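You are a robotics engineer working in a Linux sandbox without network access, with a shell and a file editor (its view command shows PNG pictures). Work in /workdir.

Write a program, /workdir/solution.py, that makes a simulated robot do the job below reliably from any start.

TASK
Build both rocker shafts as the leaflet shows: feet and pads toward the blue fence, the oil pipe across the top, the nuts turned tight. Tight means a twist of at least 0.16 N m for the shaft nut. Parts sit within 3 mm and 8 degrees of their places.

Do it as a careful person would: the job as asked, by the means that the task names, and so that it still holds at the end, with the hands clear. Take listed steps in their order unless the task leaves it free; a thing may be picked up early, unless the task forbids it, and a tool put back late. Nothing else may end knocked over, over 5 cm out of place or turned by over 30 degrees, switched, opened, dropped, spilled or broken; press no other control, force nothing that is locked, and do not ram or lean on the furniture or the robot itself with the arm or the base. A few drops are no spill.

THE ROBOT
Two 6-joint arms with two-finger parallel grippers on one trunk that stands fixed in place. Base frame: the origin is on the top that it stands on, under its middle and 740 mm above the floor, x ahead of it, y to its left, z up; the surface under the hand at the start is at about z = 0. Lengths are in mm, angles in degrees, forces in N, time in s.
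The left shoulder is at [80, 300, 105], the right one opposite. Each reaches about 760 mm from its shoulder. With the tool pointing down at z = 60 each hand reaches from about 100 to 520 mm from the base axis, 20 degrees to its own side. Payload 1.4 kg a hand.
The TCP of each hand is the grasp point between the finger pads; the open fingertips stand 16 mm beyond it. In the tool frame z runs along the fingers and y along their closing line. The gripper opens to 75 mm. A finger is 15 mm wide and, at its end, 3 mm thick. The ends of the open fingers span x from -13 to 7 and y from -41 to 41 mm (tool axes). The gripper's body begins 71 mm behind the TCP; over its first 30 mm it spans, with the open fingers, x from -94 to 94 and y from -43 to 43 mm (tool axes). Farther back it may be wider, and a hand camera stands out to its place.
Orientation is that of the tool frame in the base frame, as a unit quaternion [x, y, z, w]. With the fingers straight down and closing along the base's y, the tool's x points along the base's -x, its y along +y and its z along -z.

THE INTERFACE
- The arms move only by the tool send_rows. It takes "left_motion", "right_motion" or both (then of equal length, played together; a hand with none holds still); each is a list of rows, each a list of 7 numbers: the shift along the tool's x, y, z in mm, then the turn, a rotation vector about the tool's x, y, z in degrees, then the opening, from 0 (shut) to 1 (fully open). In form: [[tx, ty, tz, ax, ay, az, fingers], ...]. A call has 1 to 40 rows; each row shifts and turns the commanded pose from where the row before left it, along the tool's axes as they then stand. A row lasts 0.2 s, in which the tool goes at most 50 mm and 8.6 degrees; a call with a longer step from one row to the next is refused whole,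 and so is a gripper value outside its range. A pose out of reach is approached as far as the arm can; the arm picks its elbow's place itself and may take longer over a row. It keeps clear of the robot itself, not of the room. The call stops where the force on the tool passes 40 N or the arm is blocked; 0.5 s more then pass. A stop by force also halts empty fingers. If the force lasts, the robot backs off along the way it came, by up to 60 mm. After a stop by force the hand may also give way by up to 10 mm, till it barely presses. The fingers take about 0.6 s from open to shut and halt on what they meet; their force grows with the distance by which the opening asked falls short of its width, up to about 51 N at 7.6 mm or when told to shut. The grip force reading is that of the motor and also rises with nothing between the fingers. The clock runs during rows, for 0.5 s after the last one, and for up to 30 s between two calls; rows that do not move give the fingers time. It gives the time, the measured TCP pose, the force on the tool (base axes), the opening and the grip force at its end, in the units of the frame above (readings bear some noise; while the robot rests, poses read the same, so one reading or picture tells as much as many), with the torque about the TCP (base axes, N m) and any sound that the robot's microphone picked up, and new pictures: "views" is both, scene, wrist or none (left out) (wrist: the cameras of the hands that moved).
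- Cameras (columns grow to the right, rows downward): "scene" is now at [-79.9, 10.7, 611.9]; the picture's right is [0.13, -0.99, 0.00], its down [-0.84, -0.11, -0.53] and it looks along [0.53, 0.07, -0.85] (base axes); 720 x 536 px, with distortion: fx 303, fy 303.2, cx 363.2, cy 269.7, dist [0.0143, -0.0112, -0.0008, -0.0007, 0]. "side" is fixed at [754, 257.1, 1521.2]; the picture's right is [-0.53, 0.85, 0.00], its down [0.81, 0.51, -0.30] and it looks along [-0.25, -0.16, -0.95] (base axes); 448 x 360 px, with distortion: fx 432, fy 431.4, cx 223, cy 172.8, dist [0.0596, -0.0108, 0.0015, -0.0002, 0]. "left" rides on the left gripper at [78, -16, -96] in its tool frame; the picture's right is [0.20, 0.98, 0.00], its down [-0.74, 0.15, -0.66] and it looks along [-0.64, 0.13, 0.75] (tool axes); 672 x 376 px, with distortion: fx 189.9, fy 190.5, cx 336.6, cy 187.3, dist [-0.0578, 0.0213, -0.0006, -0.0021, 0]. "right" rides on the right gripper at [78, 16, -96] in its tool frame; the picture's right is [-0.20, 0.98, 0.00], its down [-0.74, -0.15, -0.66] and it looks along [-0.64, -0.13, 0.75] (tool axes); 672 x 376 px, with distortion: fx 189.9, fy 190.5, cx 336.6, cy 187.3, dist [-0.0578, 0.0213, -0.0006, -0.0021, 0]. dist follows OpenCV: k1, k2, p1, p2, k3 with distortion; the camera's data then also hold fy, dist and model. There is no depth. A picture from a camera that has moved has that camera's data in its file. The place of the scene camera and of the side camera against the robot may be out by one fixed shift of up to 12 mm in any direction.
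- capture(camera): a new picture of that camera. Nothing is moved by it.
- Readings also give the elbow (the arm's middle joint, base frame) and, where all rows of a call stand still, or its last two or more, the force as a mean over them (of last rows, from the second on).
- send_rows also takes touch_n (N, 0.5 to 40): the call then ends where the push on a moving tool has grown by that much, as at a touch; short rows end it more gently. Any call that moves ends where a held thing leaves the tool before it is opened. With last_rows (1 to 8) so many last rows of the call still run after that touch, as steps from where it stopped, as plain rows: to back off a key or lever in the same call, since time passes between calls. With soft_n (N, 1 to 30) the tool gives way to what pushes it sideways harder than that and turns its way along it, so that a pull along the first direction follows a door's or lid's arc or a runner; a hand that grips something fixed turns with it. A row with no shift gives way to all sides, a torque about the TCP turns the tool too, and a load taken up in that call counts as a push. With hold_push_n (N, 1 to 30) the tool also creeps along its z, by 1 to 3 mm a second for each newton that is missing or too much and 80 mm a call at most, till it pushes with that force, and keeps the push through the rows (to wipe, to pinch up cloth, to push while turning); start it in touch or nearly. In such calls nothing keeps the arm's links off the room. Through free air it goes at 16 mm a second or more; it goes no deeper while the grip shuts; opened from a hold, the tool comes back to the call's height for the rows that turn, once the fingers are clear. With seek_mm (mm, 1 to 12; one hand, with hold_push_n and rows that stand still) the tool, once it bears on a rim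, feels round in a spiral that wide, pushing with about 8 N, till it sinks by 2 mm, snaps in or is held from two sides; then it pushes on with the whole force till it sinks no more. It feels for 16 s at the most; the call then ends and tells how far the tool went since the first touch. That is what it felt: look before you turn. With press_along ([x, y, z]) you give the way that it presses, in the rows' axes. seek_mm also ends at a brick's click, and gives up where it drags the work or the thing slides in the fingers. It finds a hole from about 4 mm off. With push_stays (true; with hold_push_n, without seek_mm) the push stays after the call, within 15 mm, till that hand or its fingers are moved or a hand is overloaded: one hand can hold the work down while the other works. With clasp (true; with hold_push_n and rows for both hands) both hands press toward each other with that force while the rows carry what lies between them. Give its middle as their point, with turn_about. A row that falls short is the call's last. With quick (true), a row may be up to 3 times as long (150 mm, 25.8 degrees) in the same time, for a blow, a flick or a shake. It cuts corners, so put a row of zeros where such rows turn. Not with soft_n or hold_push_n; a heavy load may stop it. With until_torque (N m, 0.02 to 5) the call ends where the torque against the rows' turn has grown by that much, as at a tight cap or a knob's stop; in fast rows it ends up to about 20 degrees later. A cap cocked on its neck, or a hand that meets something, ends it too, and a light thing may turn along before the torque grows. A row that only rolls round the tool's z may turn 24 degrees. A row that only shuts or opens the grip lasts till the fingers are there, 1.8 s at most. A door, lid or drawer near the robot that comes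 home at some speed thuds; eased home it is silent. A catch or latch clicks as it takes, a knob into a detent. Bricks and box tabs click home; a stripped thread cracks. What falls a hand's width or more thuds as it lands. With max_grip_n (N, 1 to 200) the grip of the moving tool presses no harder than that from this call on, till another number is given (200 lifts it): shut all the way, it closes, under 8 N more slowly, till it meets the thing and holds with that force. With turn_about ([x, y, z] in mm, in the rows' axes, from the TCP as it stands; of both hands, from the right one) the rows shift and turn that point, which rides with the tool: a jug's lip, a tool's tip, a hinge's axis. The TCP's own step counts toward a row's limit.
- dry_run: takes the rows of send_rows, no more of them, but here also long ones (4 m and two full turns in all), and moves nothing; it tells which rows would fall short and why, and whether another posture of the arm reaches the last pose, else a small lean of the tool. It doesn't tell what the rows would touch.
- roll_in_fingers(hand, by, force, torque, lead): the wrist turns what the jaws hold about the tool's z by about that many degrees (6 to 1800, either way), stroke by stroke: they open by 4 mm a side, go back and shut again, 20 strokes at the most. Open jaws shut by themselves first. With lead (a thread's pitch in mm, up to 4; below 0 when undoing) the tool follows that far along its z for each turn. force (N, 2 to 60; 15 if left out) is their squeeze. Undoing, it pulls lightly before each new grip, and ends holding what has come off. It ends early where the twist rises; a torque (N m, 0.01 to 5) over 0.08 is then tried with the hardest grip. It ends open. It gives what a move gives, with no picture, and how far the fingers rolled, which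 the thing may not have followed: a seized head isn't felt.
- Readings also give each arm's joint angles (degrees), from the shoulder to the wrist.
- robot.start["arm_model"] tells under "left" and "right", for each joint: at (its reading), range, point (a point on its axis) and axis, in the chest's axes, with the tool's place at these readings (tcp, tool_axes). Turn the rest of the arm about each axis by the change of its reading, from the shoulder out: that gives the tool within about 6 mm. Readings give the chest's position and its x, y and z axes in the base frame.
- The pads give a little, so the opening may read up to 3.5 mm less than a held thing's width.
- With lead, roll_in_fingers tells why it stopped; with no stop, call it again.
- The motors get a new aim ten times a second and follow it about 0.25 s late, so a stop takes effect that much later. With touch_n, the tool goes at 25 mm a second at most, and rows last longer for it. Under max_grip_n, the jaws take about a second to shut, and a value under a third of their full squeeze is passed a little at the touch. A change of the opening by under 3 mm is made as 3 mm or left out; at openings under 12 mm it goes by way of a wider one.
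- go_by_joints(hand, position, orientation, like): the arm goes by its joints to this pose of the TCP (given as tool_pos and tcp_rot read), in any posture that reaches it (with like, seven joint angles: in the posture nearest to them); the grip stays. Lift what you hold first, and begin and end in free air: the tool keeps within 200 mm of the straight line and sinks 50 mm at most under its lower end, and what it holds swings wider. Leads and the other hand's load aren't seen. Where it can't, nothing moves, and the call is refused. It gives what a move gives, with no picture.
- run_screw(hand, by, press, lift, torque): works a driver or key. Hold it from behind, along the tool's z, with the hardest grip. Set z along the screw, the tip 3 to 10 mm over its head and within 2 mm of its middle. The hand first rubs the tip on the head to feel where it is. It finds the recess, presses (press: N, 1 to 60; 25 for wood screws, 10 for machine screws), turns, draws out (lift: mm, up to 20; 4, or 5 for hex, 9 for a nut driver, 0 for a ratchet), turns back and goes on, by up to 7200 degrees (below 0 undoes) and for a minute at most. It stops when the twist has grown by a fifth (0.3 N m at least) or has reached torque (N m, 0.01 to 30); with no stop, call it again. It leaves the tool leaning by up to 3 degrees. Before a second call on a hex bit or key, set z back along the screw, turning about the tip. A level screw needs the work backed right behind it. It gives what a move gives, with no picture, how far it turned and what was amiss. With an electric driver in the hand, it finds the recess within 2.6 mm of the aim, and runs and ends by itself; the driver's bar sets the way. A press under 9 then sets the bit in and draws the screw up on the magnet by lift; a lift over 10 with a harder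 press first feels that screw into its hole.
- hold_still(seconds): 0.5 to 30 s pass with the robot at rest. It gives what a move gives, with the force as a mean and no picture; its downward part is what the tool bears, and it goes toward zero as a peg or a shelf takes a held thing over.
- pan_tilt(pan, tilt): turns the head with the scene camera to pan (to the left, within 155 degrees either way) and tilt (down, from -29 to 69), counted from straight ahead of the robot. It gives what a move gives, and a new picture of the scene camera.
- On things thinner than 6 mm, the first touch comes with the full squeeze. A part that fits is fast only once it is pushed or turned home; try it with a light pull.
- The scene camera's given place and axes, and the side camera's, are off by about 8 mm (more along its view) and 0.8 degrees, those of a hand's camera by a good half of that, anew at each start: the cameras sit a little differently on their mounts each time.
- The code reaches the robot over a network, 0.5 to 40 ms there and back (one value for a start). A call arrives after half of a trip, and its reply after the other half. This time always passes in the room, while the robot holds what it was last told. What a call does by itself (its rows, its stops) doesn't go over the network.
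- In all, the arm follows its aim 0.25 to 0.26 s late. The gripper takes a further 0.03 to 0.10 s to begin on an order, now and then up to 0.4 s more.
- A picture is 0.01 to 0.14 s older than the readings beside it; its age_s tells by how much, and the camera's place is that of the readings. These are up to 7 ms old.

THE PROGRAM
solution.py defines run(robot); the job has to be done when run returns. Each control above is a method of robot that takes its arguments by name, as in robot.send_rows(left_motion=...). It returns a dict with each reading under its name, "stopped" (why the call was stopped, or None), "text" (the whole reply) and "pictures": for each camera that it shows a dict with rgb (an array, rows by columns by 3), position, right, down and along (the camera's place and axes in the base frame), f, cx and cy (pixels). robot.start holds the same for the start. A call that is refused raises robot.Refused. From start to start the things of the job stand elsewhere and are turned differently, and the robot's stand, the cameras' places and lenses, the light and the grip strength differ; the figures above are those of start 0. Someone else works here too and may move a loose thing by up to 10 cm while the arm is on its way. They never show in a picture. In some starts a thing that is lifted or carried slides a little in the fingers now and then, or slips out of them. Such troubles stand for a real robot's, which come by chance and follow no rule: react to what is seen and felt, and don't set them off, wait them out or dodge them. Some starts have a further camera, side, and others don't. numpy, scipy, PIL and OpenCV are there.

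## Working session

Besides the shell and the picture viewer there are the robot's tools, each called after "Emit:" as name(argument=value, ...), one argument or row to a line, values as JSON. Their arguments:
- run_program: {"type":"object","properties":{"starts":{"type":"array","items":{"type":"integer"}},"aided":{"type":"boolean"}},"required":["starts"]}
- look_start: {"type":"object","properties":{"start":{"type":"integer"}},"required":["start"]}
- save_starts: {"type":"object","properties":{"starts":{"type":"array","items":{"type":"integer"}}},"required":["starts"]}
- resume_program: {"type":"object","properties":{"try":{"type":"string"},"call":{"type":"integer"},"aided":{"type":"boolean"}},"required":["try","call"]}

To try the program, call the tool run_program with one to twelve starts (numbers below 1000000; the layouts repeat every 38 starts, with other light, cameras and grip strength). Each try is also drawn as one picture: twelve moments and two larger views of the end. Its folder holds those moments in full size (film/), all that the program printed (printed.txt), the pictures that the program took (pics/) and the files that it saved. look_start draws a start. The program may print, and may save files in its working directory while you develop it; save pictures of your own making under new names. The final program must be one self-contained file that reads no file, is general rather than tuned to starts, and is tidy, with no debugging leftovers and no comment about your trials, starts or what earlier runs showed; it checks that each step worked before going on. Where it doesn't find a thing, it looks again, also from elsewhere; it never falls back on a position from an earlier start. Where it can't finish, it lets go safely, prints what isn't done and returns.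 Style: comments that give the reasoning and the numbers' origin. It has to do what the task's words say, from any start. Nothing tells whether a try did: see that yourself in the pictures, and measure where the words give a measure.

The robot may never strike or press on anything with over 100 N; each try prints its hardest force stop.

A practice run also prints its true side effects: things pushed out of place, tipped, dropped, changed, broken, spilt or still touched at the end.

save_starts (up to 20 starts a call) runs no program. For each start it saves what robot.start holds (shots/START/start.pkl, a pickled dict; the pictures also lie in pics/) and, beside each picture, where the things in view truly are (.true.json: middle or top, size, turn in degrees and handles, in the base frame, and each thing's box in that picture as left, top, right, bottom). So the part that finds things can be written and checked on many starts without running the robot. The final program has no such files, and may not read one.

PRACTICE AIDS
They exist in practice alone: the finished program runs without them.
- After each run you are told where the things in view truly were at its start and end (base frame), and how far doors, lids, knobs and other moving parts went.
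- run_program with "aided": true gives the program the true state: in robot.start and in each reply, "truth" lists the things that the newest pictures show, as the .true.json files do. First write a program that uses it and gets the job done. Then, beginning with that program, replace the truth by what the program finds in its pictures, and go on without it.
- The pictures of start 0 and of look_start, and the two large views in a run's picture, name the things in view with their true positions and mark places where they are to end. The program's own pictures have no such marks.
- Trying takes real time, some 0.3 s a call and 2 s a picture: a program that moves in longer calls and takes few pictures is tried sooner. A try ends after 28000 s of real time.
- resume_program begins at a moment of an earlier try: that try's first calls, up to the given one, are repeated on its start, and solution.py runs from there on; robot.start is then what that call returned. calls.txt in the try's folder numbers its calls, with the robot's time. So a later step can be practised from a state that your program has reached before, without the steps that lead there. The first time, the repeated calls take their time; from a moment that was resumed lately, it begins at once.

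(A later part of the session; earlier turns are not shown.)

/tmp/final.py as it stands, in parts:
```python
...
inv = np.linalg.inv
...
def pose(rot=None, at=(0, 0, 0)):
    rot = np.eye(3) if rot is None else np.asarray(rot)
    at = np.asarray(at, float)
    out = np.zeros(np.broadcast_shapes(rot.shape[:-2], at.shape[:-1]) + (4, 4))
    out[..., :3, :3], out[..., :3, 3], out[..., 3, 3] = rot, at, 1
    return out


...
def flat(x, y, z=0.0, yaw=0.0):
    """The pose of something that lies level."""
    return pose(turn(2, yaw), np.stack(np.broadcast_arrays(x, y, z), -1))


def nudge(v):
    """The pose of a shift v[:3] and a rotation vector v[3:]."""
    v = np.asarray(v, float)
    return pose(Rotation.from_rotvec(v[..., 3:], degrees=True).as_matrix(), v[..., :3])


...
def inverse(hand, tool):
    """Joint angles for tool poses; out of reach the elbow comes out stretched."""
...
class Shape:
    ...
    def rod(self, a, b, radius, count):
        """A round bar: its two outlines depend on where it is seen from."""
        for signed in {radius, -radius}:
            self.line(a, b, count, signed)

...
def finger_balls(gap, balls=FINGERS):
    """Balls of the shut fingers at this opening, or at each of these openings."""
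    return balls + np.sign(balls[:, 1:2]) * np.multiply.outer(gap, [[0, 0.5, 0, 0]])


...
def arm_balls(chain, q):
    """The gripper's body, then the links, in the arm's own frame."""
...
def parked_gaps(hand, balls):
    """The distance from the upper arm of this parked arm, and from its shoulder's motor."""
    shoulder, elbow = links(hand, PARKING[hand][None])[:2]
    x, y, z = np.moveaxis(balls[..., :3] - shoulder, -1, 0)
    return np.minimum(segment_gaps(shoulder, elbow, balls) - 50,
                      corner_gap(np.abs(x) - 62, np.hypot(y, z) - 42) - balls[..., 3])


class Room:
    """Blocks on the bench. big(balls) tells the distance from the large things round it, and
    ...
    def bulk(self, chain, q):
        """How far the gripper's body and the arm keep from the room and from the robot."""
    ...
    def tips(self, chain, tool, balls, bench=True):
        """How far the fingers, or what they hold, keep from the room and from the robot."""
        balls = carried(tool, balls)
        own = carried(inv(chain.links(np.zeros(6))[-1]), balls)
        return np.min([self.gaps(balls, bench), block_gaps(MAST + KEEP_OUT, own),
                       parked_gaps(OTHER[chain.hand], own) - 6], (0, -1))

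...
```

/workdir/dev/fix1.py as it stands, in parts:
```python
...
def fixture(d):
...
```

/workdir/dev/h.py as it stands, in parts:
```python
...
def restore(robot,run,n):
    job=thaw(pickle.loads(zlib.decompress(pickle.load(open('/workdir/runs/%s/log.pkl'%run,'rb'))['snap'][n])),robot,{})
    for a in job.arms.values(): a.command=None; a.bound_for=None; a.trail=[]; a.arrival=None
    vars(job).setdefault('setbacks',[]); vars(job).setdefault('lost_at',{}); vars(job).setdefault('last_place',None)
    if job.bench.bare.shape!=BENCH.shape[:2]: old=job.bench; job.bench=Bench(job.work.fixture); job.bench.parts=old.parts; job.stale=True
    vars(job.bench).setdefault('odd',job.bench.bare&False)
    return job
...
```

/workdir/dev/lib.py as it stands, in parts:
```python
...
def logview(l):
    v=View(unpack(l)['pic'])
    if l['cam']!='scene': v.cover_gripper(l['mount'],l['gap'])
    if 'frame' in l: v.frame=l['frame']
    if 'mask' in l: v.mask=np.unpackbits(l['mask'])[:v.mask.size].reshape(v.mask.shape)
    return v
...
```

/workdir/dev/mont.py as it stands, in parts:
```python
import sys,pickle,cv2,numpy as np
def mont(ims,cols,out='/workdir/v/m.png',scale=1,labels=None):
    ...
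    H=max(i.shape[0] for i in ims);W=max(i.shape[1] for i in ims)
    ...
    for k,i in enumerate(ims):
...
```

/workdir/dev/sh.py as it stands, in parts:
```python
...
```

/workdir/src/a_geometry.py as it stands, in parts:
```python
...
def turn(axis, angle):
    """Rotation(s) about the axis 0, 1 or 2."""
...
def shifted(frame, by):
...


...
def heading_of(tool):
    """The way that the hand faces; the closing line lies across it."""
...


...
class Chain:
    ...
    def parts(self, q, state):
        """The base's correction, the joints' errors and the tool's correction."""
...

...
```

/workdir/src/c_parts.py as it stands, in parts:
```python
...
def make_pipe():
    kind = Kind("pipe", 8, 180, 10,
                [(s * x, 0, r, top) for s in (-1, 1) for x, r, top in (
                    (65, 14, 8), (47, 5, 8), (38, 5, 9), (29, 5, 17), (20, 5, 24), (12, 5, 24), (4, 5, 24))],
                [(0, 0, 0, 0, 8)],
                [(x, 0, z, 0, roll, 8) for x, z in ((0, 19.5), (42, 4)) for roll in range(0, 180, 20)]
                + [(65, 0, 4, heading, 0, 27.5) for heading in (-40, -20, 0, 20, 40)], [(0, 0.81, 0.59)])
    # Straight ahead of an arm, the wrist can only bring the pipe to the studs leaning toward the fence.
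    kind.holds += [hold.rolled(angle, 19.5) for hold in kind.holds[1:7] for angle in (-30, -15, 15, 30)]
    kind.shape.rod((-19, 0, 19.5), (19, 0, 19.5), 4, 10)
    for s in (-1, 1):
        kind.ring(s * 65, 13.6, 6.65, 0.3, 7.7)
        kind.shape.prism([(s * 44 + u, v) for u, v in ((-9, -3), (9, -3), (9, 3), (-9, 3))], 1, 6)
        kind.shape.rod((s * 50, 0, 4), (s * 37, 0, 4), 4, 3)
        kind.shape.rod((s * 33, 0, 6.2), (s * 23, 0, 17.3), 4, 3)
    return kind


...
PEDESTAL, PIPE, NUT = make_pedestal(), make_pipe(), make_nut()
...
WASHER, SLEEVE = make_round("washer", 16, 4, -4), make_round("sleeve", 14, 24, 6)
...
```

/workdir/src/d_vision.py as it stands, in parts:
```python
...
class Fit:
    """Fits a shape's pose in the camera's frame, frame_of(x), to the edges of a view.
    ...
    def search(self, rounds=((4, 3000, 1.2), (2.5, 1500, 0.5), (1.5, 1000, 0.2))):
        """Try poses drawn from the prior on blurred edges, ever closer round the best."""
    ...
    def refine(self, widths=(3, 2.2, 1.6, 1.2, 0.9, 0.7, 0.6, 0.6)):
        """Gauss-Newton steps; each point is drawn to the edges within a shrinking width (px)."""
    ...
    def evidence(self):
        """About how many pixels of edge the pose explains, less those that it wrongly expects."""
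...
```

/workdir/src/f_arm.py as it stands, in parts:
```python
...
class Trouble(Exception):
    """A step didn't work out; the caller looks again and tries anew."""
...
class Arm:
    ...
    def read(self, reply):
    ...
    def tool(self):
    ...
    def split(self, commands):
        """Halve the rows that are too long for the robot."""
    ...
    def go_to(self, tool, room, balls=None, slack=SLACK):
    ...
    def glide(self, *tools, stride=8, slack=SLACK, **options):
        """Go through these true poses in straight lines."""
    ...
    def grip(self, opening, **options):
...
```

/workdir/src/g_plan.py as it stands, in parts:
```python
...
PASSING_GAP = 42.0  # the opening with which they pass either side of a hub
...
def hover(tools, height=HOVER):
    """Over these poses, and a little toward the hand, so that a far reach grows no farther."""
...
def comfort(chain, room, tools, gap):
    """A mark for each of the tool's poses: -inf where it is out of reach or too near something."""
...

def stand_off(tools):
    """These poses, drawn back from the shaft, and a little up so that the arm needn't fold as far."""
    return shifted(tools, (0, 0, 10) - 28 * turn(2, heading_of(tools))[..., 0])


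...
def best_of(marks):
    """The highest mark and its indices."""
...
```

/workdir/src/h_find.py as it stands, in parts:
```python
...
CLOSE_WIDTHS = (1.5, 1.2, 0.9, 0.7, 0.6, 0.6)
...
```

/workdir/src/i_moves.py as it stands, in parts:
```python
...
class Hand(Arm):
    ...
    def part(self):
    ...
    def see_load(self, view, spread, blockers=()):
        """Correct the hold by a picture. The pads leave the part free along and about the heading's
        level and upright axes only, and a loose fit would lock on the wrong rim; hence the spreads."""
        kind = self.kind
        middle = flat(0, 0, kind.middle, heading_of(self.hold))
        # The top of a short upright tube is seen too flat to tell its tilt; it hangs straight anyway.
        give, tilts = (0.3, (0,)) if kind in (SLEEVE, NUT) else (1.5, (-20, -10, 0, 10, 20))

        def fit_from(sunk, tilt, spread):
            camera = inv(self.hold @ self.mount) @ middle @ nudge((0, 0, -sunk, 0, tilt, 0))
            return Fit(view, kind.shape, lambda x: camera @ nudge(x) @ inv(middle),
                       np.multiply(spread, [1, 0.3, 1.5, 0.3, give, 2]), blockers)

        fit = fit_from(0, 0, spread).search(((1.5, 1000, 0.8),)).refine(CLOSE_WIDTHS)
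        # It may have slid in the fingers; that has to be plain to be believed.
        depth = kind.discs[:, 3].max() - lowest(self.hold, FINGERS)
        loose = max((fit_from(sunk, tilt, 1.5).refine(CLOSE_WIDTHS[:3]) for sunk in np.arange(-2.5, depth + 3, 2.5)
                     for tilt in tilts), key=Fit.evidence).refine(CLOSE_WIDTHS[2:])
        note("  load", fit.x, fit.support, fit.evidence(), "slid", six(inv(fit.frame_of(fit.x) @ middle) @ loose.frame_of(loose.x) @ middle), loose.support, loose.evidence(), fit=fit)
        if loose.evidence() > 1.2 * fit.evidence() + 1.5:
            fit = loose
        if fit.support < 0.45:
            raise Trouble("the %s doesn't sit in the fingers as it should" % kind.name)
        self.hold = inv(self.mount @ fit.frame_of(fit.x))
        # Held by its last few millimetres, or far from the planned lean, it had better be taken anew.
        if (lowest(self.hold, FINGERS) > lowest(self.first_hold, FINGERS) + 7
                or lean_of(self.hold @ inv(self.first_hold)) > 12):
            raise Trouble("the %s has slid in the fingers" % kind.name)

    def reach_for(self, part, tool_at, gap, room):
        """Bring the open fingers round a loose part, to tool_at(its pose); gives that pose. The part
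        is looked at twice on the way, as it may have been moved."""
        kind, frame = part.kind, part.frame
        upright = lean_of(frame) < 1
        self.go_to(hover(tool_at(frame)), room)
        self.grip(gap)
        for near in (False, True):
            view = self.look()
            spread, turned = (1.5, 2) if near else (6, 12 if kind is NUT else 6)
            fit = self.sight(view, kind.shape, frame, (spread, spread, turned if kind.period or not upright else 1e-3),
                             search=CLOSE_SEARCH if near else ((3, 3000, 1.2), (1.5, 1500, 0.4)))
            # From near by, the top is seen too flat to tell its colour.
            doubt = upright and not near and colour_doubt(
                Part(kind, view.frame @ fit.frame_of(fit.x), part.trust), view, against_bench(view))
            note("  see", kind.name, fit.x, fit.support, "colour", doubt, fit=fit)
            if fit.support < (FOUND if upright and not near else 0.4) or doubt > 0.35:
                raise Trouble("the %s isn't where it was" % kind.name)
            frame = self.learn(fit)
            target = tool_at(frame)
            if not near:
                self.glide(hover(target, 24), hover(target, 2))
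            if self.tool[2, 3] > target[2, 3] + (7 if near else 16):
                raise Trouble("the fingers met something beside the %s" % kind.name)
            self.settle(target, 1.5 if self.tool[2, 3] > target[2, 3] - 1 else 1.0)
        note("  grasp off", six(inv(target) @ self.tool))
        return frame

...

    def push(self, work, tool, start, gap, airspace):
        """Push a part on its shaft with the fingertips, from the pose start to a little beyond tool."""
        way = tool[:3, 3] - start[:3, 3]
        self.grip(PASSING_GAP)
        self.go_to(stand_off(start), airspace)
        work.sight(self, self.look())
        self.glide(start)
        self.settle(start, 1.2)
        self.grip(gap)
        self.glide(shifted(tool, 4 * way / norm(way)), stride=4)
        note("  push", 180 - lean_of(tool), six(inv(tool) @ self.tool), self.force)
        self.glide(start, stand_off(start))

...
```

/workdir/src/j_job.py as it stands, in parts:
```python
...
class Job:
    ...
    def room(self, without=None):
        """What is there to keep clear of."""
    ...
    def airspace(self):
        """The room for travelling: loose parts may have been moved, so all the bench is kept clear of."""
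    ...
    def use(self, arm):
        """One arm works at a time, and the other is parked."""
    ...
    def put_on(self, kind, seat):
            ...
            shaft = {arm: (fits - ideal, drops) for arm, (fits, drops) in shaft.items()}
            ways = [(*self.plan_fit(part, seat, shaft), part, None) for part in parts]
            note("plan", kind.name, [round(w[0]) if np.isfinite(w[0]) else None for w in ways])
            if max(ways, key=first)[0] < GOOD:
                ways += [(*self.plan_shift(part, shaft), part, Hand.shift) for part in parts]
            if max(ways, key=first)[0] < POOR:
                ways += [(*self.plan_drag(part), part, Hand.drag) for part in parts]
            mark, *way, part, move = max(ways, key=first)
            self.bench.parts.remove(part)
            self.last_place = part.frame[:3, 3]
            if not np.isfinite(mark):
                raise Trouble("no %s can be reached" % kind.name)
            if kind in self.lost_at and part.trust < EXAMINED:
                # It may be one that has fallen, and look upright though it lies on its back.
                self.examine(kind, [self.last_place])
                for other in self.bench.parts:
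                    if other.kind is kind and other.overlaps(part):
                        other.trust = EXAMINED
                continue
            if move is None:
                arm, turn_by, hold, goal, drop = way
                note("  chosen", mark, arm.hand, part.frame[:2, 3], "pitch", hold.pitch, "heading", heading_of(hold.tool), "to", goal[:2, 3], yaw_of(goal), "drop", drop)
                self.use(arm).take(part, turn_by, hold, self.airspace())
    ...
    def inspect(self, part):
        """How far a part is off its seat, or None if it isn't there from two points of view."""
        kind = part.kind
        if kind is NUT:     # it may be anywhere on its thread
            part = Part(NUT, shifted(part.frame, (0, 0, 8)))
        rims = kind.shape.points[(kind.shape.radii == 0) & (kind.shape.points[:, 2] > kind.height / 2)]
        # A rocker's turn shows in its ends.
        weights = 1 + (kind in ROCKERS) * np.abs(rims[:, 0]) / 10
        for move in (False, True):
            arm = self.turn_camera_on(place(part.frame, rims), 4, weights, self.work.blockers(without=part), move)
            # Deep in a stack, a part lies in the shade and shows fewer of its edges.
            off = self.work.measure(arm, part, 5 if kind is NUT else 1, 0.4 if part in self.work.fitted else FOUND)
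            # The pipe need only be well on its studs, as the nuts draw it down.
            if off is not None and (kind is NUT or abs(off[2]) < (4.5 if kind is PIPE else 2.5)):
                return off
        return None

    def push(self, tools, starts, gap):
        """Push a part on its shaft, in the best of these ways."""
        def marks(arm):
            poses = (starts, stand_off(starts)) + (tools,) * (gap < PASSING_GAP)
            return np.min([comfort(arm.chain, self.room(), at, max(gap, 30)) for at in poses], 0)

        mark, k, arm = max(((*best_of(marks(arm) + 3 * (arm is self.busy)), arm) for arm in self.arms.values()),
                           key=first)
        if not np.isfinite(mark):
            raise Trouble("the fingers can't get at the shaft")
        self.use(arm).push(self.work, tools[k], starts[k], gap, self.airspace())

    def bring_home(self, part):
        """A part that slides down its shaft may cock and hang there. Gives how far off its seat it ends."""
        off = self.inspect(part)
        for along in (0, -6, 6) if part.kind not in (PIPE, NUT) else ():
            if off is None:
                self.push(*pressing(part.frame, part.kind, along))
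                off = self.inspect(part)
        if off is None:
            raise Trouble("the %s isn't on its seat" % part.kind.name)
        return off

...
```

```bash
cd /workdir/dev; export OMP_NUM_THREADS=1; cat > t44.py <<'EOF'
from lib import *
exec(compile(open('h.py').read(),'h.py','exec'))
L=pickle.load(open('../runs/036_start191/log.pkl','rb'))
j=restore(None,'036_start191',850); ch=j.arms['right'].chain; room=j.room()
for c in L['calls']:
    if (853<=c['n']<=858 or 879<=c['n']<=896 or 1055<=c['n']<=1066) and 'text' in c['out']:
        o=c['out']; t=o['text']; 
        q=inverse('right',pose(Rotation.from_quat(o['right_tcp_rot']).as_matrix(),o['right_tool_pos']))[None]
        print(c['n'],c['name'][:5],ch.tool(q[0])[:3,3].round(),o['right_wrist_force'],'bulk',room.bulk(ch,q),'free',Room([]).bulk(ch,q),'tips',Room([]).tips(ch,ch.tool(q),finger_balls(0),False),[l for l in t.split('\n') if 'leant' in l])
print(j.work.fixture[:2,3])
EOF
python t44.py; ls ../runs/036_start191/film
```

```text
853 send_ [221. 312. 138.] [-3.3, -6.7, -2.6] bulk [92.1] free [92.1] tips [99.] []
854 send_ [162. 334.  82.] [-2.2, -12.9, -0.6] bulk [38.7] free [38.7] tips [33.8] ['the left upper arm leant on something, up to 5 N']
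855 go_by [163. 333.  83.] [-0.3, 0.0, -0.7] bulk [39.6] free [39.6] tips [34.7] []
856 go_by [163. 333.  83.] [-0.1, -1.2, -1.2] bulk [40.3] free [40.3] tips [35.4] []
857 send_ [163. 333.  83.] [-0.6, -1.8, -0.4] bulk [40.3] free [40.3] tips [35.4] []
858 send_ [ 162. -589.  209.] [1.4, -2.8, 2.4] bulk [99.] free [99.] tips [99.] []
879 send_ [   1. -499.  179.] [-1.2, 0.4, 0.2] bulk [55.8] free [55.8] tips [99.] []
880 go_by [   1. -499.  179.] [0.0, 0.8, -1.7] bulk [55.9] free [55.9] tips [99.] []
881 send_ [203. 320. 105.] [-4.1, -9.6, -2.1] bulk [83.8] free [83.8] tips [76.2] []
882 send_ [162. 336.  80.] [-2.0, -5.9, -1.0] bulk [38.3] free [38.3] tips [34.8] []
883 send_ [162. 337.  84.] [-0.2, -0.5, 0.9] bulk [39.7] free [39.7] tips [35.] []
00_0s.png
01_174s.png
02_709s.png
03_1153s.png
04_1868s.png
05_2022s.png
06_2171s.png
07_2277s.png
08_2385s.png
09_2451s.png
10_2584s.png
11_2885s.pngTraceback (most recent call last):
  File "/workdir/dev/t44.py", line 8, in <module>
    q=inverse('right',pose(Rotation.from_quat(o['right_tcp_rot']).as_matrix(),o['right_tool_pos']))[None]
                                              ~^^^^^^^^^^^^^^^^^
KeyError: 'right_tcp_rot'
```

```bash
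cd /workdir/dev; export OMP_NUM_THREADS=1; cat > t44.py <<'EOF'
from lib import *
exec(compile(open('h.py').read(),'h.py','exec'))
L=pickle.load(open('../runs/036_start191/log.pkl','rb'))
j=restore(None,'036_start191',850); ch=j.arms['right'].chain; room=j.room()
for c in L['calls']:
    if c['n'] in (853,854,881,882) and c['name']=='send_rows':
        print(c['n'],np.array(c['args']['right_motion'])[-9:].round(1)); print(c['out']['text'][-700:])
for c in L['calls']:
    if c['n'] in (855,882): 
        q=np.array(c['cmds']) if 'cmds' in c else None
        print(c['n'],len(q)); 
        print(np.c_[q,ch.tool(q)[:,:3,3],Room([]).bulk(ch,q),Room([]).tips(ch,ch.tool(q),finger_balls(75),False)][-16:])
        B=arm_balls(ch,q[-1:])[0]; g=parked_gaps('left',B[None])[0]; k=np.argsort(g)[:4]; print(k,B[k],g[k])
EOF
python t44.py
```

```text
853 [[-21.   26.8  21.6  -3.4  -2.5  -3.2   1. ]
 [-21.1  26.4  21.9  -3.4  -2.5  -3.1   1. ]
 [  6.4  24.3  28.9  -2.2   1.3   3.7   1. ]
 [  8.3  26.6  29.4  -3.1   1.3   2.7   1. ]
 [  9.4  26.5  29.2  -3.    1.5   2.6   1. ]
 [ 10.5  26.4  28.9  -2.8   1.7   2.5   1. ]
 [ 11.6  26.2  28.6  -2.7   1.8   2.4   1. ]
 [ 12.7  25.9  28.4  -2.5   2.    2.2   1. ]
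 [ 13.9  25.6  28.1  -2.4   2.2   2.1   1. ]]
t_force: [1.4, -0.3, 1.4]
left_wrist_torque: [0.02, 0.07, 0.07]
left_finger_gap: 31.2
left_grip_force: 0.0
left_joint angles: [-99.8, -9.6, 0.0, 99.9, 85.2, 90.1, 0.1]
left_elbow: [64.2, 276.0, 364.9]
right_tool_pos: [228.8, 299.7, 133.6]
right_tcp_rot: [0.665, -0.586, -0.392, -0.248]
right_wrist_force: [-3.3, -6.7, -2.6]
right_wrist_torque: [-0.09, 0.04, 0.05]
right_finger_gap: 74.9
right_grip_force: 0.1
right_joint angles: [67.3, 54.4, 0.0, 36.8, 40.7, 58.9, -15.7]
right_elbow: [150.9, -83.1, 259.2]
right joints allow a turn about the tool's z of: [130.0, -100.0]
chest position: [-0.0, 0.0, 105.1]
chest axes: [[1.0, 0.0, 0.0], [0.0, 1.0, 0.0], [0.0, 0.0, 1.0]]
head pan, tilt: [-30.0, 50.1]
854 [[15.1 25.2 27.9 -2.2  2.3  2.   1. ]
 [14.7 22.4 25.2 -1.8  2.2  1.8  1. ]
 [ 7.9 10.9 12.7 -0.9  1.2  0.9  1. ]
 [ 0.   0.   0.  -0.   0.  -0.   1. ]
 [ 0.   0.   0.  -0.   0.  -0.   1. ]
 [ 0.   0.   0.  -0.   0.  -0.   1. ]]
left_grip_force: 0.1
left_joint angles: [-99.8, -9.6, 0.0, 99.9, 85.2, 90.1, 0.1]
left_elbow: [64.2, 276.0, 364.9]
right_tool_pos: [169.5, 320.2, 79.3]
right_tcp_rot: [0.661, -0.611, -0.394, -0.186]
right_wrist_force: [-2.2, -12.9, -0.6]
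right_mean force: [-2.19, -11.97, -1.49]
right_wrist_torque: [-0.07, 0.03, 0.06]
right_finger_gap: 74.9
right_grip_force: 0.0
right_joint angles: [73.1, 61.1, 0.0, 34.6, 39.9, 60.5, -9.2]
right_elbow: [132.9, -59.9, 232.8]
right joints allow a turn about the tool's z of: [130.0, 0.0]
the left upper arm leant on something, up to 5 N
chest position: [-0.0, 0.0, 105.1]
chest axes: [[1.0, 0.0, 0.0], [0.0, 1.0, 0.0], [0.0, 0.0, 1.0]]
head pan, tilt: [-30.0, 50.1]
881 [[-14.7  30.1  21.7  -3.8  -1.7  -2.9   1. ]
 [  8.   22.5  28.4  -1.9   1.5   3.3   1. ]
 [ 13.4  23.9  29.6  -2.8   2.    3.    1. ]
 [ 13.9  23.3  29.5  -2.5   2.    2.8   1. ]
 [ 15.6  23.1  29.1  -2.4   2.3   2.8   1. ]
 [ 16.2  22.4  29.   -2.2   2.4   2.6   1. ]
 [ 17.9  21.9  28.6  -2.    2.6   2.5   1. ]
 [ 18.5  21.1  28.5  -1.8   2.6   2.3   1. ]
 [ 20.2  20.5  28.2  -1.5   2.9   2.3   1. ]]
st_force: [1.4, -3.5, -3.0]
left_wrist_torque: [0.05, -0.01, -0.04]
left_finger_gap: 74.6
left_grip_force: 0.1
left_joint angles: [-100.5, -9.5, 0.0, 99.3, 85.1, 90.0, 0.0]
left_elbow: [64.0, 276.9, 365.1]
right_tool_pos: [210.4, 307.3, 101.0]
right_tcp_rot: [-0.58, 0.684, 0.413, 0.157]
right_wrist_force: [-4.1, -9.6, -2.1]
right_wrist_torque: [0.02, -0.05, 0.06]
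right_finger_gap: 74.9
right_grip_force: 0.2
right_joint angles: [68.0, 63.2, 0.0, 26.4, 46.0, 58.3, 0.6]
right_elbow: [156.0, -63.1, 224.0]
right joints allow a turn about the tool's z of: [110.0, -120.0]
chest position: [-0.0, 0.0, 105.1]
chest axes: [[1.0, 0.0, 0.0], [0.0, 1.0, 0.0], [0.0, 0.0, 1.0]]
head pan, tilt: [-29.9, 50.1]
882 [[18.7 17.7 25.6 -1.2  2.6  2.   1. ]
 [ 9.9  8.5 12.9 -0.5  1.4  1.   1. ]
 [ 0.  -0.   0.  -0.   0.  -0.   1. ]
 [ 0.  -0.   0.  -0.   0.  -0.   1. ]
 [ 0.  -0.   0.  -0.   0.  -0.   1. ]]
torque: [0.07, -0.02, -0.03]
left_finger_gap: 74.6
left_grip_force: 0.1
left_joint angles: [-100.5, -9.5, 0.0, 99.3, 85.1, 90.0, 0.0]
left_elbow: [64.0, 276.9, 365.1]
right_tool_pos: [168.9, 322.6, 77.7]
right_tcp_rot: [-0.575, 0.694, 0.416, 0.124]
right_wrist_force: [-2.0, -5.9, -1.0]
right_mean force: [-2.26, -7.17, -0.81]
right_wrist_torque: [0.08, -0.04, 0.09]
right_finger_gap: 74.9
right_grip_force: 0.0
right_joint angles: [72.0, 68.0, 0.0, 21.9, 46.6, 59.2, 5.3]
right_elbow: [142.1, -47.9, 203.9]
right joints allow a turn about the tool's z of: [110.0, -40.0]
chest position: [-0.0, 0.0, 105.1]
chest axes: [[1.0, 0.0, 0.0], [0.0, 1.0, 0.0], [0.0, 0.0, 1.0]]
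head pan, tilt: [-29.9, 50.1]
855 46
[[ 39.1  34.8  42.1  42.1 -33.7 -32.8 450.2 124.6 306.2  99.   99. ]
 [ 42.9  36.   40.5  40.9 -34.6 -33.7 425.3 156.7 308.8  99.   99. ]
 [ 46.6  37.2  39.   39.8 -35.5 -34.5 398.1 186.8 311.4  99.   99. ]
 [ 49.7  39.9  38.5  39.6 -33.9 -30.7 379.7 211.3 287.5  99.   99. ]
 [ 52.8  42.6  38.   39.4 -33.3 -27.9 357.8 234.7 261.7  99.   99. ]
 [ 55.8  45.3  37.6  39.3 -32.7 -25.2 333.9 256.2 235.9  99.   99. ]
 [ 58.7  48.   37.2  39.2 -32.2 -22.5 308.2 275.5 210.2  99.   99. ]
 [ 61.7  50.6  36.7  39.  -31.6 -19.8 281.  292.6 184.5  99.   99. ]
 [ 64.6  53.2  36.3  38.9 -31.  -17.1 252.4 307.4 158.8  98.9  95.2]
 [ 67.5  55.9  35.9  38.8 -30.5 -14.4 222.7 319.8 133.2  90.8  64.3]
 [ 70.4  58.5  35.5  38.7 -29.9 -11.8 192.  329.7 107.7  70.6  31.6]
 [ 73.   60.8  35.1  38.5 -29.4  -9.4 163.4 336.6  84.6  39.4   1.2]
 [ 74.3  62.   34.9  38.5 -29.2  -8.2 148.9 339.1  73.   25.2 -11. ]
 [ 74.3  62.   34.9  38.5 -29.2  -8.2 148.9 339.1  73.   25.2 -11. ]
 [ 74.3  62.   34.9  38.5 -29.2  -8.2 148.9 339.1  73.   25.2 -11. ]
 [ 74.3  62.   34.9  38.5 -29.2  -8.2 148.9 339.1  73.   25.2 -11. ]]
[19 15 11  7] [[154.9 271.  137.9  14. ]
 [156.4 282.3 151.9  14. ]
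 [158.  294.2 166.6  14. ]
 [159.5 305.4 180.6  14. ]] [26.  27.9 32.6 36.7]
882 45
[[ 36.7  37.4  37.7  46.  -34.6 -21.5 458.1 110.5 298.6  99.   99. ]
 [ 40.5  38.7  36.   45.  -35.5 -22.1 434.1 142.9 301.   99.   99. ]
 [ 44.2  40.   34.3  43.9 -36.4 -22.6 407.8 173.5 303.3  99.   99. ]
 [ 47.4  42.5  33.5  43.6 -34.9 -18.9 389.  198.8 282.6  99.   99. ]
 [ 50.5  45.3  33.   43.6 -34.3 -15.9 367.5 222.6 257.1  99.   99. ]
 [ 53.4  48.1  32.4  43.5 -33.7 -12.9 344.2 244.8 232.1  99.   99. ]
 [ 56.4  50.8  31.9  43.5 -33.2  -9.9 318.9 264.5 206.7  99.   99. ]
 [ 59.4  53.5  31.3  43.3 -32.6  -6.9 292.2 282.5 181.8  98.7  99. ]
 [ 62.3  56.2  30.8  43.3 -32.1  -4.  263.9 297.9 156.5  96.1  99. ]
 [ 65.2  58.9  30.2  43.2 -31.5  -1.1 234.7 311.3 131.6  93.4  76.9]
 [ 68.1  61.6  29.7  43.2 -31.    1.9 204.2 321.9 106.4  82.1  45.9]
 [ 70.7  64.   29.2  43.  -30.5   4.5 175.9 329.9  84.   50.2  15.8]
 [ 72.   65.2  29.   43.  -30.2   5.8 161.5 332.9  72.6  34.3   0.7]
 [ 72.   65.2  29.   43.  -30.2   5.8 161.5 332.9  72.6  34.3   0.7]
 [ 72.   65.2  29.   43.  -30.2   5.8 161.5 332.9  72.6  34.3   0.7]
 [ 72.   65.2  29.   43.  -30.2   5.8 161.5 332.9  72.6  34.3   0.7]]
[19 15 11 18] [[170.2 271.6 143.8  14. ]
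 [176.4 283.5 155.8  14. ]
 [182.9 296.1 168.5  14. ]
 [188.1 271.5 134.7  14. ]] [41.4 47.4 55.4 57.1]
```

```bash
cd /workdir/dev; cat ../runs/0[23][0-9]_*/notes.txt | grep -E "examine .* at " | sed -E 's/.*examine ([a-z ]+) \[[^]]*\] ([0-9.]+) at (\[[^]]*\]) lean ([0-9.]+).*/\2 \1 \3 \4/' | sort -n | head -48 | paste - - | cut -c1-150
```

```text
8.27 nut [329.4 165.5  24.4] 97.38	10.87 nut [315.8 178.3  23.6] 96.66
12.46 inlet rocker [353.4 304.3  51.9] 112.16	13.31 sleeve [214.2 -24.2  14.5] 89.88
16.25 inlet rocker [168.2 646.6  19. ] 92.19	17.29 inlet rocker [194.1 670.3  19.4] 94.28
19.62 nut [116.9 336.6   0. ] 0.00	21.07 nut [115.6 337.4   0. ] 0.00
21.47 inlet rocker [591.8 485.4  12.2] 0.00	21.71 nut [115.3 336.3   0. ] 0.00
25.03 nut [ 370.9 -377.4    0. ] 0.00	25.70 pedestal [ 351.9 -300.3    0. ] 0.00
27.40 sleeve [102.5   9.7   0. ] 0.00	27.74 sleeve [ 491.2 -227.4    0. ] 0.00
27.83 sleeve [ 322.5 -409.8    0. ] 0.00	27.91 nut [116.  337.7   0. ] 0.00
28.64 nut [136.  287.4   0. ] 0.00	29.50 nut [134.3 348.2   0. ] 0.00
29.61 inlet rocker [272.1 247.9   0. ] 0.00	29.69 nut [116.6 336.    0. ] 0.00
29.71 nut [117.2 336.1   0. ] 0.00	30.30 washer [ 444.1 -127.9   10.5] 0.00
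30.71 nut [443.1 359.7   0. ] 0.00	31.29 nut [146.2  56.5   0. ] 0.00
31.39 sleeve [129.7  51.8  -0. ] 0.00	31.67 nut [262.2 -45.    0. ] 0.00
31.80 inlet rocker [587.7 502.    6.5] 6.12	31.88 nut [505.9  86.8   0. ] 0.00
32.07 nut [115.9 336.4   0. ] 0.00	32.11 nut [117.  337.3   0. ] 0.00
33.33 washer [ 444.  -128.6   11. ] 0.00	33.38 pedestal [ 352.1 -155.3   -0. ] 0.00
33.96 sleeve [ 200.  -180.4   -0. ] 0.00	34.09 inlet rocker [790.1 584.   -0. ] 0.00
34.27 nut [116.7 337.4   0. ] 0.00	34.29 nut [116.1 336.5   0. ] 0.00
34.30 washer [ 444.  -127.8   11.5] 0.00	34.32 pedestal [355.5 390.6   0. ] 0.00
34.53 washer [ 444.3 -128.5   12.1] 0.00	34.60 pedestal [193.  40.   0.] 0.00
34.66 nut [116.6 336.5   0. ] 0.00	34.78 sleeve [ 333.2 -129.3   -0. ] 0.00
34.78 sleeve [206.9  54.8  -0. ] 0.00	34.82 nut [116. 338.   0.] 0.00
34.86 sleeve [336.5 -98.7  -0. ] 0.00	35.20 pedestal [ 631.3 -261.9   -0. ] 0.00
35.85 washer [ 446.5 -129.2   10.1] 0.00	35.92 pedestal [ 424.6 -363.2    0. ] 0.00
```

```bash
cd /workdir/dev; grep -n "default_rng" ../src/*.py; sed -n 1,30p ../src/a_geometry.py; ./px <<'EOF'
sub('src/g_plan.py','''def stand_off(tools):
    """These poses, drawn back from the shaft, and a little up so that the arm needn't fold as far."""
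    return shifted(tools, (0, 0, 10) - 28 * turn(2, heading_of(tools))[..., 0])''','''def stand_offs(tools):
    """These poses, drawn off the shaft in three ways: level, or upward where the arm can't fold as far."""
    ahead = turn(2, heading_of(tools))[..., 0]
    return np.array([shifted(tools, (0, 0, up) - back * ahead) for back, up in ((35, 0), (20, 15), (6, 28))])''')
cut('src/j_job.py','''        def marks(arm):
            poses = (starts, stand_off(starts))''','''    def bring_home(''','''        def marks(arm):
            return np.min([[comfort(arm.chain, self.room(), at, max(gap, 30))
                            for at in (starts, off) + (tools,) * (gap < PASSING_GAP)] for off in offs], 1)

        offs = stand_offs(starts)
        mark, i, k, arm = max(((*best_of(marks(arm) + 3 * (arm is self.busy) - np.c_[[0, 4, 8]]), arm)
                               for arm in self.arms.values()), key=first)
        if not np.isfinite(mark):
            raise Trouble("the fingers can't get at the shaft")
        self.use(arm).push(self.work, offs[i, k], starts[k], tools[k], gap, self.airspace())

''')
sub('src/i_moves.py','''    def push(self, work, tool, start, gap, airspace):
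        """Push a part on its shaft with the fingertips, from the pose start to a little beyond tool."""''','''    def push(self, work, stand_off, start, tool, gap, airspace):
        """Push a part on its shaft with the fingertips, from the pose start to a little beyond tool."""''')
sub('src/i_moves.py','self.go_to(stand_off(start), airspace)','self.go_to(stand_off, airspace)')
sub('src/i_moves.py','self.glide(start, stand_off(start))','self.glide(start, stand_off)')
sub('src/i_moves.py','''        self.go_to(hover(tool_at(frame)), room)
        self.grip(gap)
''','''        if gap < self.opening:      # there may be no room for wider fingers, either here or there
            self.grip(gap)
        self.go_to(hover(tool_at(frame)), room)
        if gap > self.opening:
            self.grip(gap)
''')
sub('src/j_job.py','''            self.bench.parts.remove(part)
            self.last_place = part.frame[:3, 3]
            if not np.isfinite(mark):
                raise Trouble("no %s can be reached" % kind.name)
''','''            self.last_place = part.frame[:3, 3]
            if not np.isfinite(mark):
                part.trust -= 0.5   # it may be something else; if not, other draws may find a hold
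                raise Trouble("no %s can be reached" % kind.name)
            self.bench.parts.remove(part)
''')
EOF
```

```text
../src/d_vision.py:156:        draw = np.random.default_rng(0)
../src/e_room.py:183:    draw = np.random.default_rng(0)
../src/g_plan.py:145:        kind, draw = part.kind, np.random.default_rng(0)
../src/g_plan.py:178:    draw = np.random.default_rng(0)
../src/g_plan.py:210:    kind, draw = part.kind, np.random.default_rng(0)
../src/h_find.py:309:    draw = np.random.default_rng(int(arm.q.sum() * 100) % 1000)
../src/j_job.py:302:        draw = np.random.default_rng(len(self.work.fitted))
from collections import Counter
from contextlib import suppress
from copy import copy
from itertools import product
from operator import itemgetter

import cv2
import numpy as np
from scipy.sparse.csgraph import dijkstra
from scipy.spatial.transform import Rotation

# ----------------------------------------------------------------------------
# Geometry. Poses are 4 x 4 matrices; lengths are in mm and angles in degrees.
# ----------------------------------------------------------------------------
inv = np.linalg.inv
norm = np.linalg.norm


def pose(rot=None, at=(0, 0, 0)):
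    rot = np.eye(3) if rot is None else np.asarray(rot)
    at = np.asarray(at, float)
    out = np.zeros(np.broadcast_shapes(rot.shape[:-2], at.shape[:-1]) + (4, 4))
    out[..., :3, :3], out[..., :3, 3], out[..., 3, 3] = rot, at, 1
    return out


def turn(axis, angle):
    """Rotation(s) about the axis 0, 1 or 2."""
    a = np.radians(angle)
    i, j = (axis + 1) % 3, (axis + 2) % 3
```

```bash
cd /workdir/dev; ./px <<'EOF'
sub('src/a_geometry.py','''norm = np.linalg.norm
''','''norm = np.linalg.norm
draw = np.random.default_rng(0)
''')
sub('src/d_vision.py','''        draw = np.random.default_rng(0)
''','')
sub('src/e_room.py','''    draw = np.random.default_rng(0)
''','')
sub('src/g_plan.py','''        kind, draw = part.kind, np.random.default_rng(0)
''','''        kind = part.kind
''')
sub('src/g_plan.py','''    draw = np.random.default_rng(0)
    taken''','''    taken''')
sub('src/g_plan.py','''    kind, draw = part.kind, np.random.default_rng(0)
''','''    kind = part.kind
''')
sub('src/h_find.py','''    draw = np.random.default_rng(int(arm.q.sum() * 100) % 1000)
''','')
sub('src/j_job.py','''        draw = np.random.default_rng(len(self.work.fitted))
''','')
EOF
grep -n "draw" lib.py h.py sh.py sim.py | head; ./ctx.sh 036_start204 596 719 "lookout\| found" 175 | head -75
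```

```text
lib.py:5:from edge import draw
sh.py:10:    ims.append(draw(im[y0:y1,x0:x1],px-[x0,y0],sc))
 600 p148   fixture [ 0.5 -0.1  1.2  0.  -0.  -0.1] 0.55 90
 600 p148   seated pedestal 126.00 [-0.2 -0.8  1.7  0.1] 0.85 80 colour 0.00
 600 p148 SNAP 600 14 clock [1283.4]
 600 p148 plan pipe [17]
 600 p148   chosen 16.51 left [157.5 152.3] pitch 31.47 heading -0.00 to [353.  256.4] 89.98 drop 0.00
 603 p149   see pipe [ 0.1  0.4  0.6 -0.1  0.1 -0.  -1.2 -0.5  0.4] 0.87 colour 0.00
 606 p150   see pipe [ 0.2  0.1  0.6 -0.   0.1 -0.1  0.9 -0.2  0.2] 0.78 colour False
 606 p150   grasp off [-0.4 -0.9  1.  -0.2  0.3  0. ]
 607 p150   gap 8.00
 609 p151   load [-0.2  0.6  0.1  0.2 -0.1  0.6] 0.80 32.13 slid [ 0.5 -0.2 -0.8 -0.  -0.4  0.3] 0.81 33.34
 611 p152   load [-0.   0.3  0.7  0.1  0.5  0.1] 0.76 28.41 slid [-0.2  0.2  0.3  0.1  0.1 -0. ] 0.77 28.74
 611 p152   fixture [ 0.3 -0.   0.8  0.2  0.1  0.1] 0.64 123
 614 p153   load [-0.3  0.2  0.5  0.1  0.2 -0.1] 0.78 30.13 slid [-0.1  0.1  0.2  0.1  0.1  0. ] 0.78 29.99
 614 p153   fixture [-0.2  0.6 -0.  -0.   0.   0.1] 0.62 120
 616 p153   entry [ -4.9 -11.8 175.6  -4.6   0.8  -0.4] [2.5 0.3 6.5]
 618 p154   load [-0.1 -0.  -0.   0.1 -1.4 -1.8] 0.68 22.81 slid [ 1.1  0.5 -0.7  0.2  0.5  2.5] 0.67 21.91
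 618 p154   fixture [-0.   1.2  0.5  0.1  0.   0. ] 0.69 116
 621 p154   entry [ -1.2  -4.8 170.1  -2.9   0.5   0.8] [1.3 3.1 6.9]
 623 p155   load [ 0.1  0.2  0.3  0.1  1.4 -1.3] 0.65 20.00 slid [ 0.   0.1 -0.2  0.1  0.1  0.1] 0.65 20.29
 623 p155   fixture [-0.1  0.7  0.4  0.1 -0.   0.1] 0.66 121
 624 p155   entry [ -0.8  -4.6 170.5  -3.2   0.4   0.6] [1.2 3.2 7. ]
 626 p156   load [ 0.1  0.1 -0.1  0.1  0.9 -0.8] 0.62 17.52 slid [-0.   0.1  0.1  0.1  0.1  0. ] 0.63 18.35
 626 p156   fixture [0.  0.6 0.3 0.1 0.  0.1] 0.64 118
 631 p156   entry [ -0.9  -6.6 171.3  -3.3   0.7   0.7] [1.2 1.2 7.9]
 633 p157   load [-0.   0.   0.   0.1  0.5 -0. ] 0.60 16.44 slid [-0.1  0.  -0.1  0.1  0.2 -0. ] 0.60 16.49
 633 p157   fixture [-0.   0.4  0.2  0.1  0.   0.1] 0.63 98
 638 p157   entry [ -1.7  -6.8 172.3  -3.5   0.5   1.1] [0.3 3.1 7.5]
 640 p158   load [ 0.1 -0.  -0.2  0.1  0.2 -0.1] 0.58 15.42 slid [-0.2  0.   0.1  0.1  0.2 -0. ] 0.60 17.05
 640 p158   fixture [-0.   0.5  0.4  0.1  0.   0.1] 0.65 116
 642 p158   entry [ -0.3  -6.2 171.1  -3.2   0.7   0.5] [1.8 2.3 6.3]
 643 p158 TROUBLE the pipe doesn't go on
 649 p158   set down [-0.6 -0.9  2.4 -0.3 -0.1 -0.1]
 666 p163 plan pipe [8]
 670 p164   fixture [ 0.7  0.1  0.3  0.   0.2 -0.1] 0.76 121
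 672 p165   fixture [ 1.3  0.2 -0.3  0.   0.2  0.1] 0.74 168
 672 p165 examine pipe [159.8 152.3   0. ] 117.41 at [160.5 152.7   0. ] lean 0.00 yaw 88.83 [8.7 0.  0. ]
 672 p165 plan pipe [9]
 672 p165   shift 18.02 right [160.5 152.7] lean 0.00 tool [-0.3  0.3 -0.9] at [-3.4 -3.2 28.3] skew [-0.  -0.   0.1] gap 44.00 to [225.8   1.1   0. ] lean 0.00
 677 p166   see pipe [ 0.3 -0.3  0.7  0.1  0.2  0.   0.4  0.1 -0.5] 0.85 colour 0.00
 680 p167   see pipe [ 0.1 -0.8  0.8  0.1  0.   0.  -1.  -0.4  0.3] 0.84 colour False
 684 p167   grasp off [ 1.1 -1.   2.  -0.1  0.1  0.2]
 685 p167   gap 8.00
 689 p167   set down [-0.7 -1.  -0.6 -0.3  0.  -0. ]
 694 p168   fixture [ 0.2  0.2  0.3 -0.1  0.1  0. ] 0.78 250
 696 p169   fixture [-0.4 -0.  -0.4  0.  -0.1  0. ] 0.68 125
 696 p169 examine pipe [225.    0.2   0. ] 115.92 at [224.6   0.7   0. ] lean 0.00 yaw -6.74 [8.4 0.  0. ]
 696 p169 plan pipe [23]
 696 p169   chosen 22.75 left [224.6   0.7] pitch 21.09 heading -0.00 to [353.  256.4] -90.02 drop 0.00
 701 p170   see pipe [ 0.3 -0.3  1.   0.   0.1  0.   1.1  0.1 -0.2] 0.84 colour 0.00
 704 p171   see pipe [ 0.4 -0.2  1.  -0.   0.2  0.1  0.7 -0.6  0. ] 0.72 colour False
 704 p171   grasp off [ 1.3 -0.1  0.4  0.2 -0.1  0. ]
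 705 p171   gap 8.00
 707 p172   load [-0.2 -0.2  0.6 -0.1 -0.6 -0.3] 0.75 27.86 slid [ 0.3  0.  -0.2 -0.  -0.1 -0.2] 0.75 28.05
 709 p173   load [-1.5 -0.2  1.9  0.   1.1  1.1] 0.73 26.80 slid [-0.1 -0.1  0.1  0.   0.1 -0. ] 0.73 26.97
 709 p173   fixture [-0.  -0.1  0.4 -0.1 -0.  -0. ] 0.64 99
 711 p174   load [-0.1 -0.3  0.3  0.   0.1 -0.2] 0.69 23.41 slid [ 0.  -0.3 -0.   0.  -0.1 -0.3] 0.71 24.15
 711 p174   fixture [ 0.3 -0.4  0.3 -0.   0.  -0. ] 0.63 81
 712 p174   entry [ -0.3  -1.1 155.8  -0.5  -0.   -0.3] [4.1 0.2 3.3]
 713 p174   down 148.00 [ -0.4  -1.  150.8   0.5   0.   -0.1] [2.3 0.5 2.7]
 719 p175   fixture [-0.  -0.1  1.   0.1 -0.2  0.1] 0.52 124
 719 p175   seated pipe 148.00 [-0.3  0.   1.4 -0.4] 0.83 112 colour 0.00
 719 p175 SNAP 719 15 clock [1583.8]
```

```bash
cd /workdir/dev; export OMP_NUM_THREADS=1; sed -i 's/from edge import draw/from edge import draw as draw_px/' lib.py; sed -i 's/ims.append(draw(/ims.append(draw_px(/' sh.py; grep -A14 "plan pipe" ../runs/03[0-6]*/notes.txt | grep -E "chosen|entry" | sed 's/..\/runs\///; s/notes.txt-//' | awk '/chosen/{printf "\n%s %s %s %s ",$1,$6,$(NF-10),$(NF-9)} /entry/{printf " E"}' | paste - - - | cut -c1-170; cat > t45.py <<'EOF'
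from lib import *
L=pickle.load(open('../runs/036_start204/log.pkl','rb'))['log']
for i in (151,152,153,154,155,156,157,158,172,173,174):
    l=L[i]; v=logview(l); hold=l['hold']; middle=flat(0,0,19.5,heading_of(hold)); camera=inv(hold@l['mount'])@middle
    out=[]
    for roll in (0.3,3,8):
        f=Fit(v,PIPE.shape,lambda x:camera@nudge(x)@inv(middle),[1,.3,1.5,roll,1.5,2]).search(((1.5,1000,0.8),)).refine(CLOSE_WIDTHS)
        out.append('%s %.2f %.1f'%(f.x.round(1),f.support,f.evidence()))
    print(i,*out)
EOF
python t45.py
```

```text
	030_start115/ left -40.7] pitch  E	030_start119/ left -66.1] pitch  E
030_start128/ left pitch 31.47  E	030_start131/ left 157.2] pitch  E	030_start143/ right pitch 21.09  E
033_start158/ left 63.4] pitch  E	033_start159/ left -16.2] pitch  E	033_start162/ right -414.4] pitch  E
033_start164/ right 175.4] pitch  E	033_start165/ left 457.7] pitch  E	033_start167/ left 19.9] pitch  E
033_start168/ right 176.5] pitch  E	035_start173/ left -150.4] pitch  E	035_start176/ left 22.4] pitch  E
035_start177/ left -69.9] pitch  E	035_start178/ left ] pitch  E	035_start180/ right -98.6] pitch  E
035_start182/ left -240.2] pitch  E	035_start183/ left 195.6] pitch  E E	035_start184/ left 31.8] pitch  E
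035_start185/ right 28.1] pitch  E	035_start186/ right -36.4] pitch  E	035_start187/ right -27.2] pitch  E
035_start188/ right 44.9] pitch  E	036_start191/ left pitch 21.09  E	036_start194/ left -55.2] pitch  E
036_start198/ left 357.5] pitch  E	036_start204/ left 152.3] pitch  E E	036_start204/ left 0.7] pitch  E
036_start207/ left 144.4] pitch  E	036_start209/ left 115.4] pitch  E	036_start213/ right pitch 21.09  E
036_start219/ right 21.09 heading  E		
151 [ 0.2  0.3 -0.5  0.1 -0.4  0.8] 0.80 32.3 [-0.1  0.2  0.1  2.4  0.   0.8] 0.81 33.3 [-0.1  0.2  0.3  3.   0.1  0.8] 0.80 32.9
152 [0.  0.3 0.7 0.1 0.5 0.1] 0.77 28.7 [-0.3  0.2  1.3  2.1  0.7  0.1] 0.77 29.6 [-0.3  0.1  1.4  2.6  0.8  0.1] 0.77 29.2
153 [-0.3  0.2  0.5  0.1  0.2 -0.1] 0.78 30.2 [-0.4  0.1  0.8  1.8  0.4 -0. ] 0.78 30.8 [-0.4  0.   0.9  2.2  0.4 -0. ] 0.79 31.0
154 [-0.2 -0.   0.   0.1 -1.2 -1.8] 0.68 22.6 [-0.4  0.2  0.5  7.5 -0.8 -0.2] 0.75 27.8 [-0.5  0.1  0.8  8.8 -0.7 -0.3] 0.76 28.2
155 [ 0.2  0.2  0.4  0.1  1.4 -1.3] 0.65 20.2 [-0.  -0.   0.9  5.8  1.6 -0.8] 0.71 26.0 [-0.1  0.2  0.7 12.8  1.8  0.5] 0.79 31.4
156 [ 0.1  0.1 -0.   0.1  0.9 -0.8] 0.63 18.3 [-0.2  0.   0.7  6.7  1.2 -0.1] 0.70 25.3 [-0.5 -0.2  1.1 10.7  1.2  0.2] 0.74 28.4
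157 [0.  0.1 0.1 0.1 0.3 0. ] 0.61 16.8 [-0.5 -0.   0.9  7.7  0.5  0.9] 0.70 25.1 [-0.6 -0.2  1.  12.4  0.4  1.3] 0.72 27.5
158 [-0.  -0.  -0.2  0.1  0.4 -0.2] 0.59 16.6 [-0.4 -0.1  0.7  7.4  0.1  0.8] 0.67 23.2 [-0.7 -0.2  1.3 12.6 -0.1  1.4] 0.72 27.0
172 [-0.1 -0.1  0.4 -0.  -0.6 -0.3] 0.75 27.6 [-0.3 -0.1  0.7 -1.2 -0.6 -0.4] 0.76 28.4 [-0.2 -0.   0.6 -1.3 -0.6 -0.5] 0.76 28.4
173 [-1.5 -0.2  1.9  0.   1.1  1.1] 0.73 27.2 [-1.4 -0.2  1.9  0.2  1.1  1.1] 0.73 27.1 [-1.4 -0.2  1.8  0.6  1.1  1.2] 0.74 27.1
174 [-0.2 -0.2  0.4  0.   0.1 -0.1] 0.71 24.7 [-0.1 -0.2  0.3  0.2  0.1 -0.1] 0.70 24.4 [-0.1 -0.2  0.3  0.8  0.2  0.1] 0.71 24.7
```

```bash
cd /workdir/dev; grep -n "\.middle" ../src/*.py; ./px <<'EOF'
sub('src/i_moves.py','''        give, tilts = (0.3, (0,)) if kind in (SLEEVE, NUT) else (1.5, (-20, -10, 0, 10, 20))
''','''        give, tilts = (0.3, (0,)) if kind in (SLEEVE, NUT) else (1.5, (-20, -10, 0, 10, 20))
        roll = 3 if kind is PIPE else 0.3       # a round bar can also roll between them
''')
sub('src/i_moves.py','[1, 0.3, 1.5, 0.3, give, 2]','[1, 0.3, 1.5, roll, give, 2]')
sub('src/c_parts.py','''    kind.shape.rod((-19, 0, 19.5), (19, 0, 19.5), 4, 10)
''','''    kind.middle = 19.5
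    kind.shape.rod((-19, 0, 19.5), (19, 0, 19.5), 4, 10)
''')
EOF
./mk2.sh h.py e15.py
```

```text
../src/c_parts.py:15:        self.pitch, self.width, self.toe, self.middle = pitch, width, toe, np.array([x, y, toe + 6, 1])
../src/c_parts.py:25:        hold.tool, hold.middle = swing @ self.tool, swing @ self.middle
../src/c_parts.py:48:        self.middle = max(height / 2, toe + 5)
../src/h_find.py:220:        self.middle = fixture[:3, 3]
../src/h_find.py:292:        return (self.look_up(self.to_large, points) > 0) & (norm(points - self.middle, axis=-1) < WORK_AREA)
../src/i_moves.py:51:        middle = flat(0, 0, kind.middle, heading_of(self.hold))
../src/i_moves.py:122:        self.pick_up(part.kind, grasp @ pose(at=(0, (inv(grasp) @ hold.middle)[1], 0)), hold.width)
```

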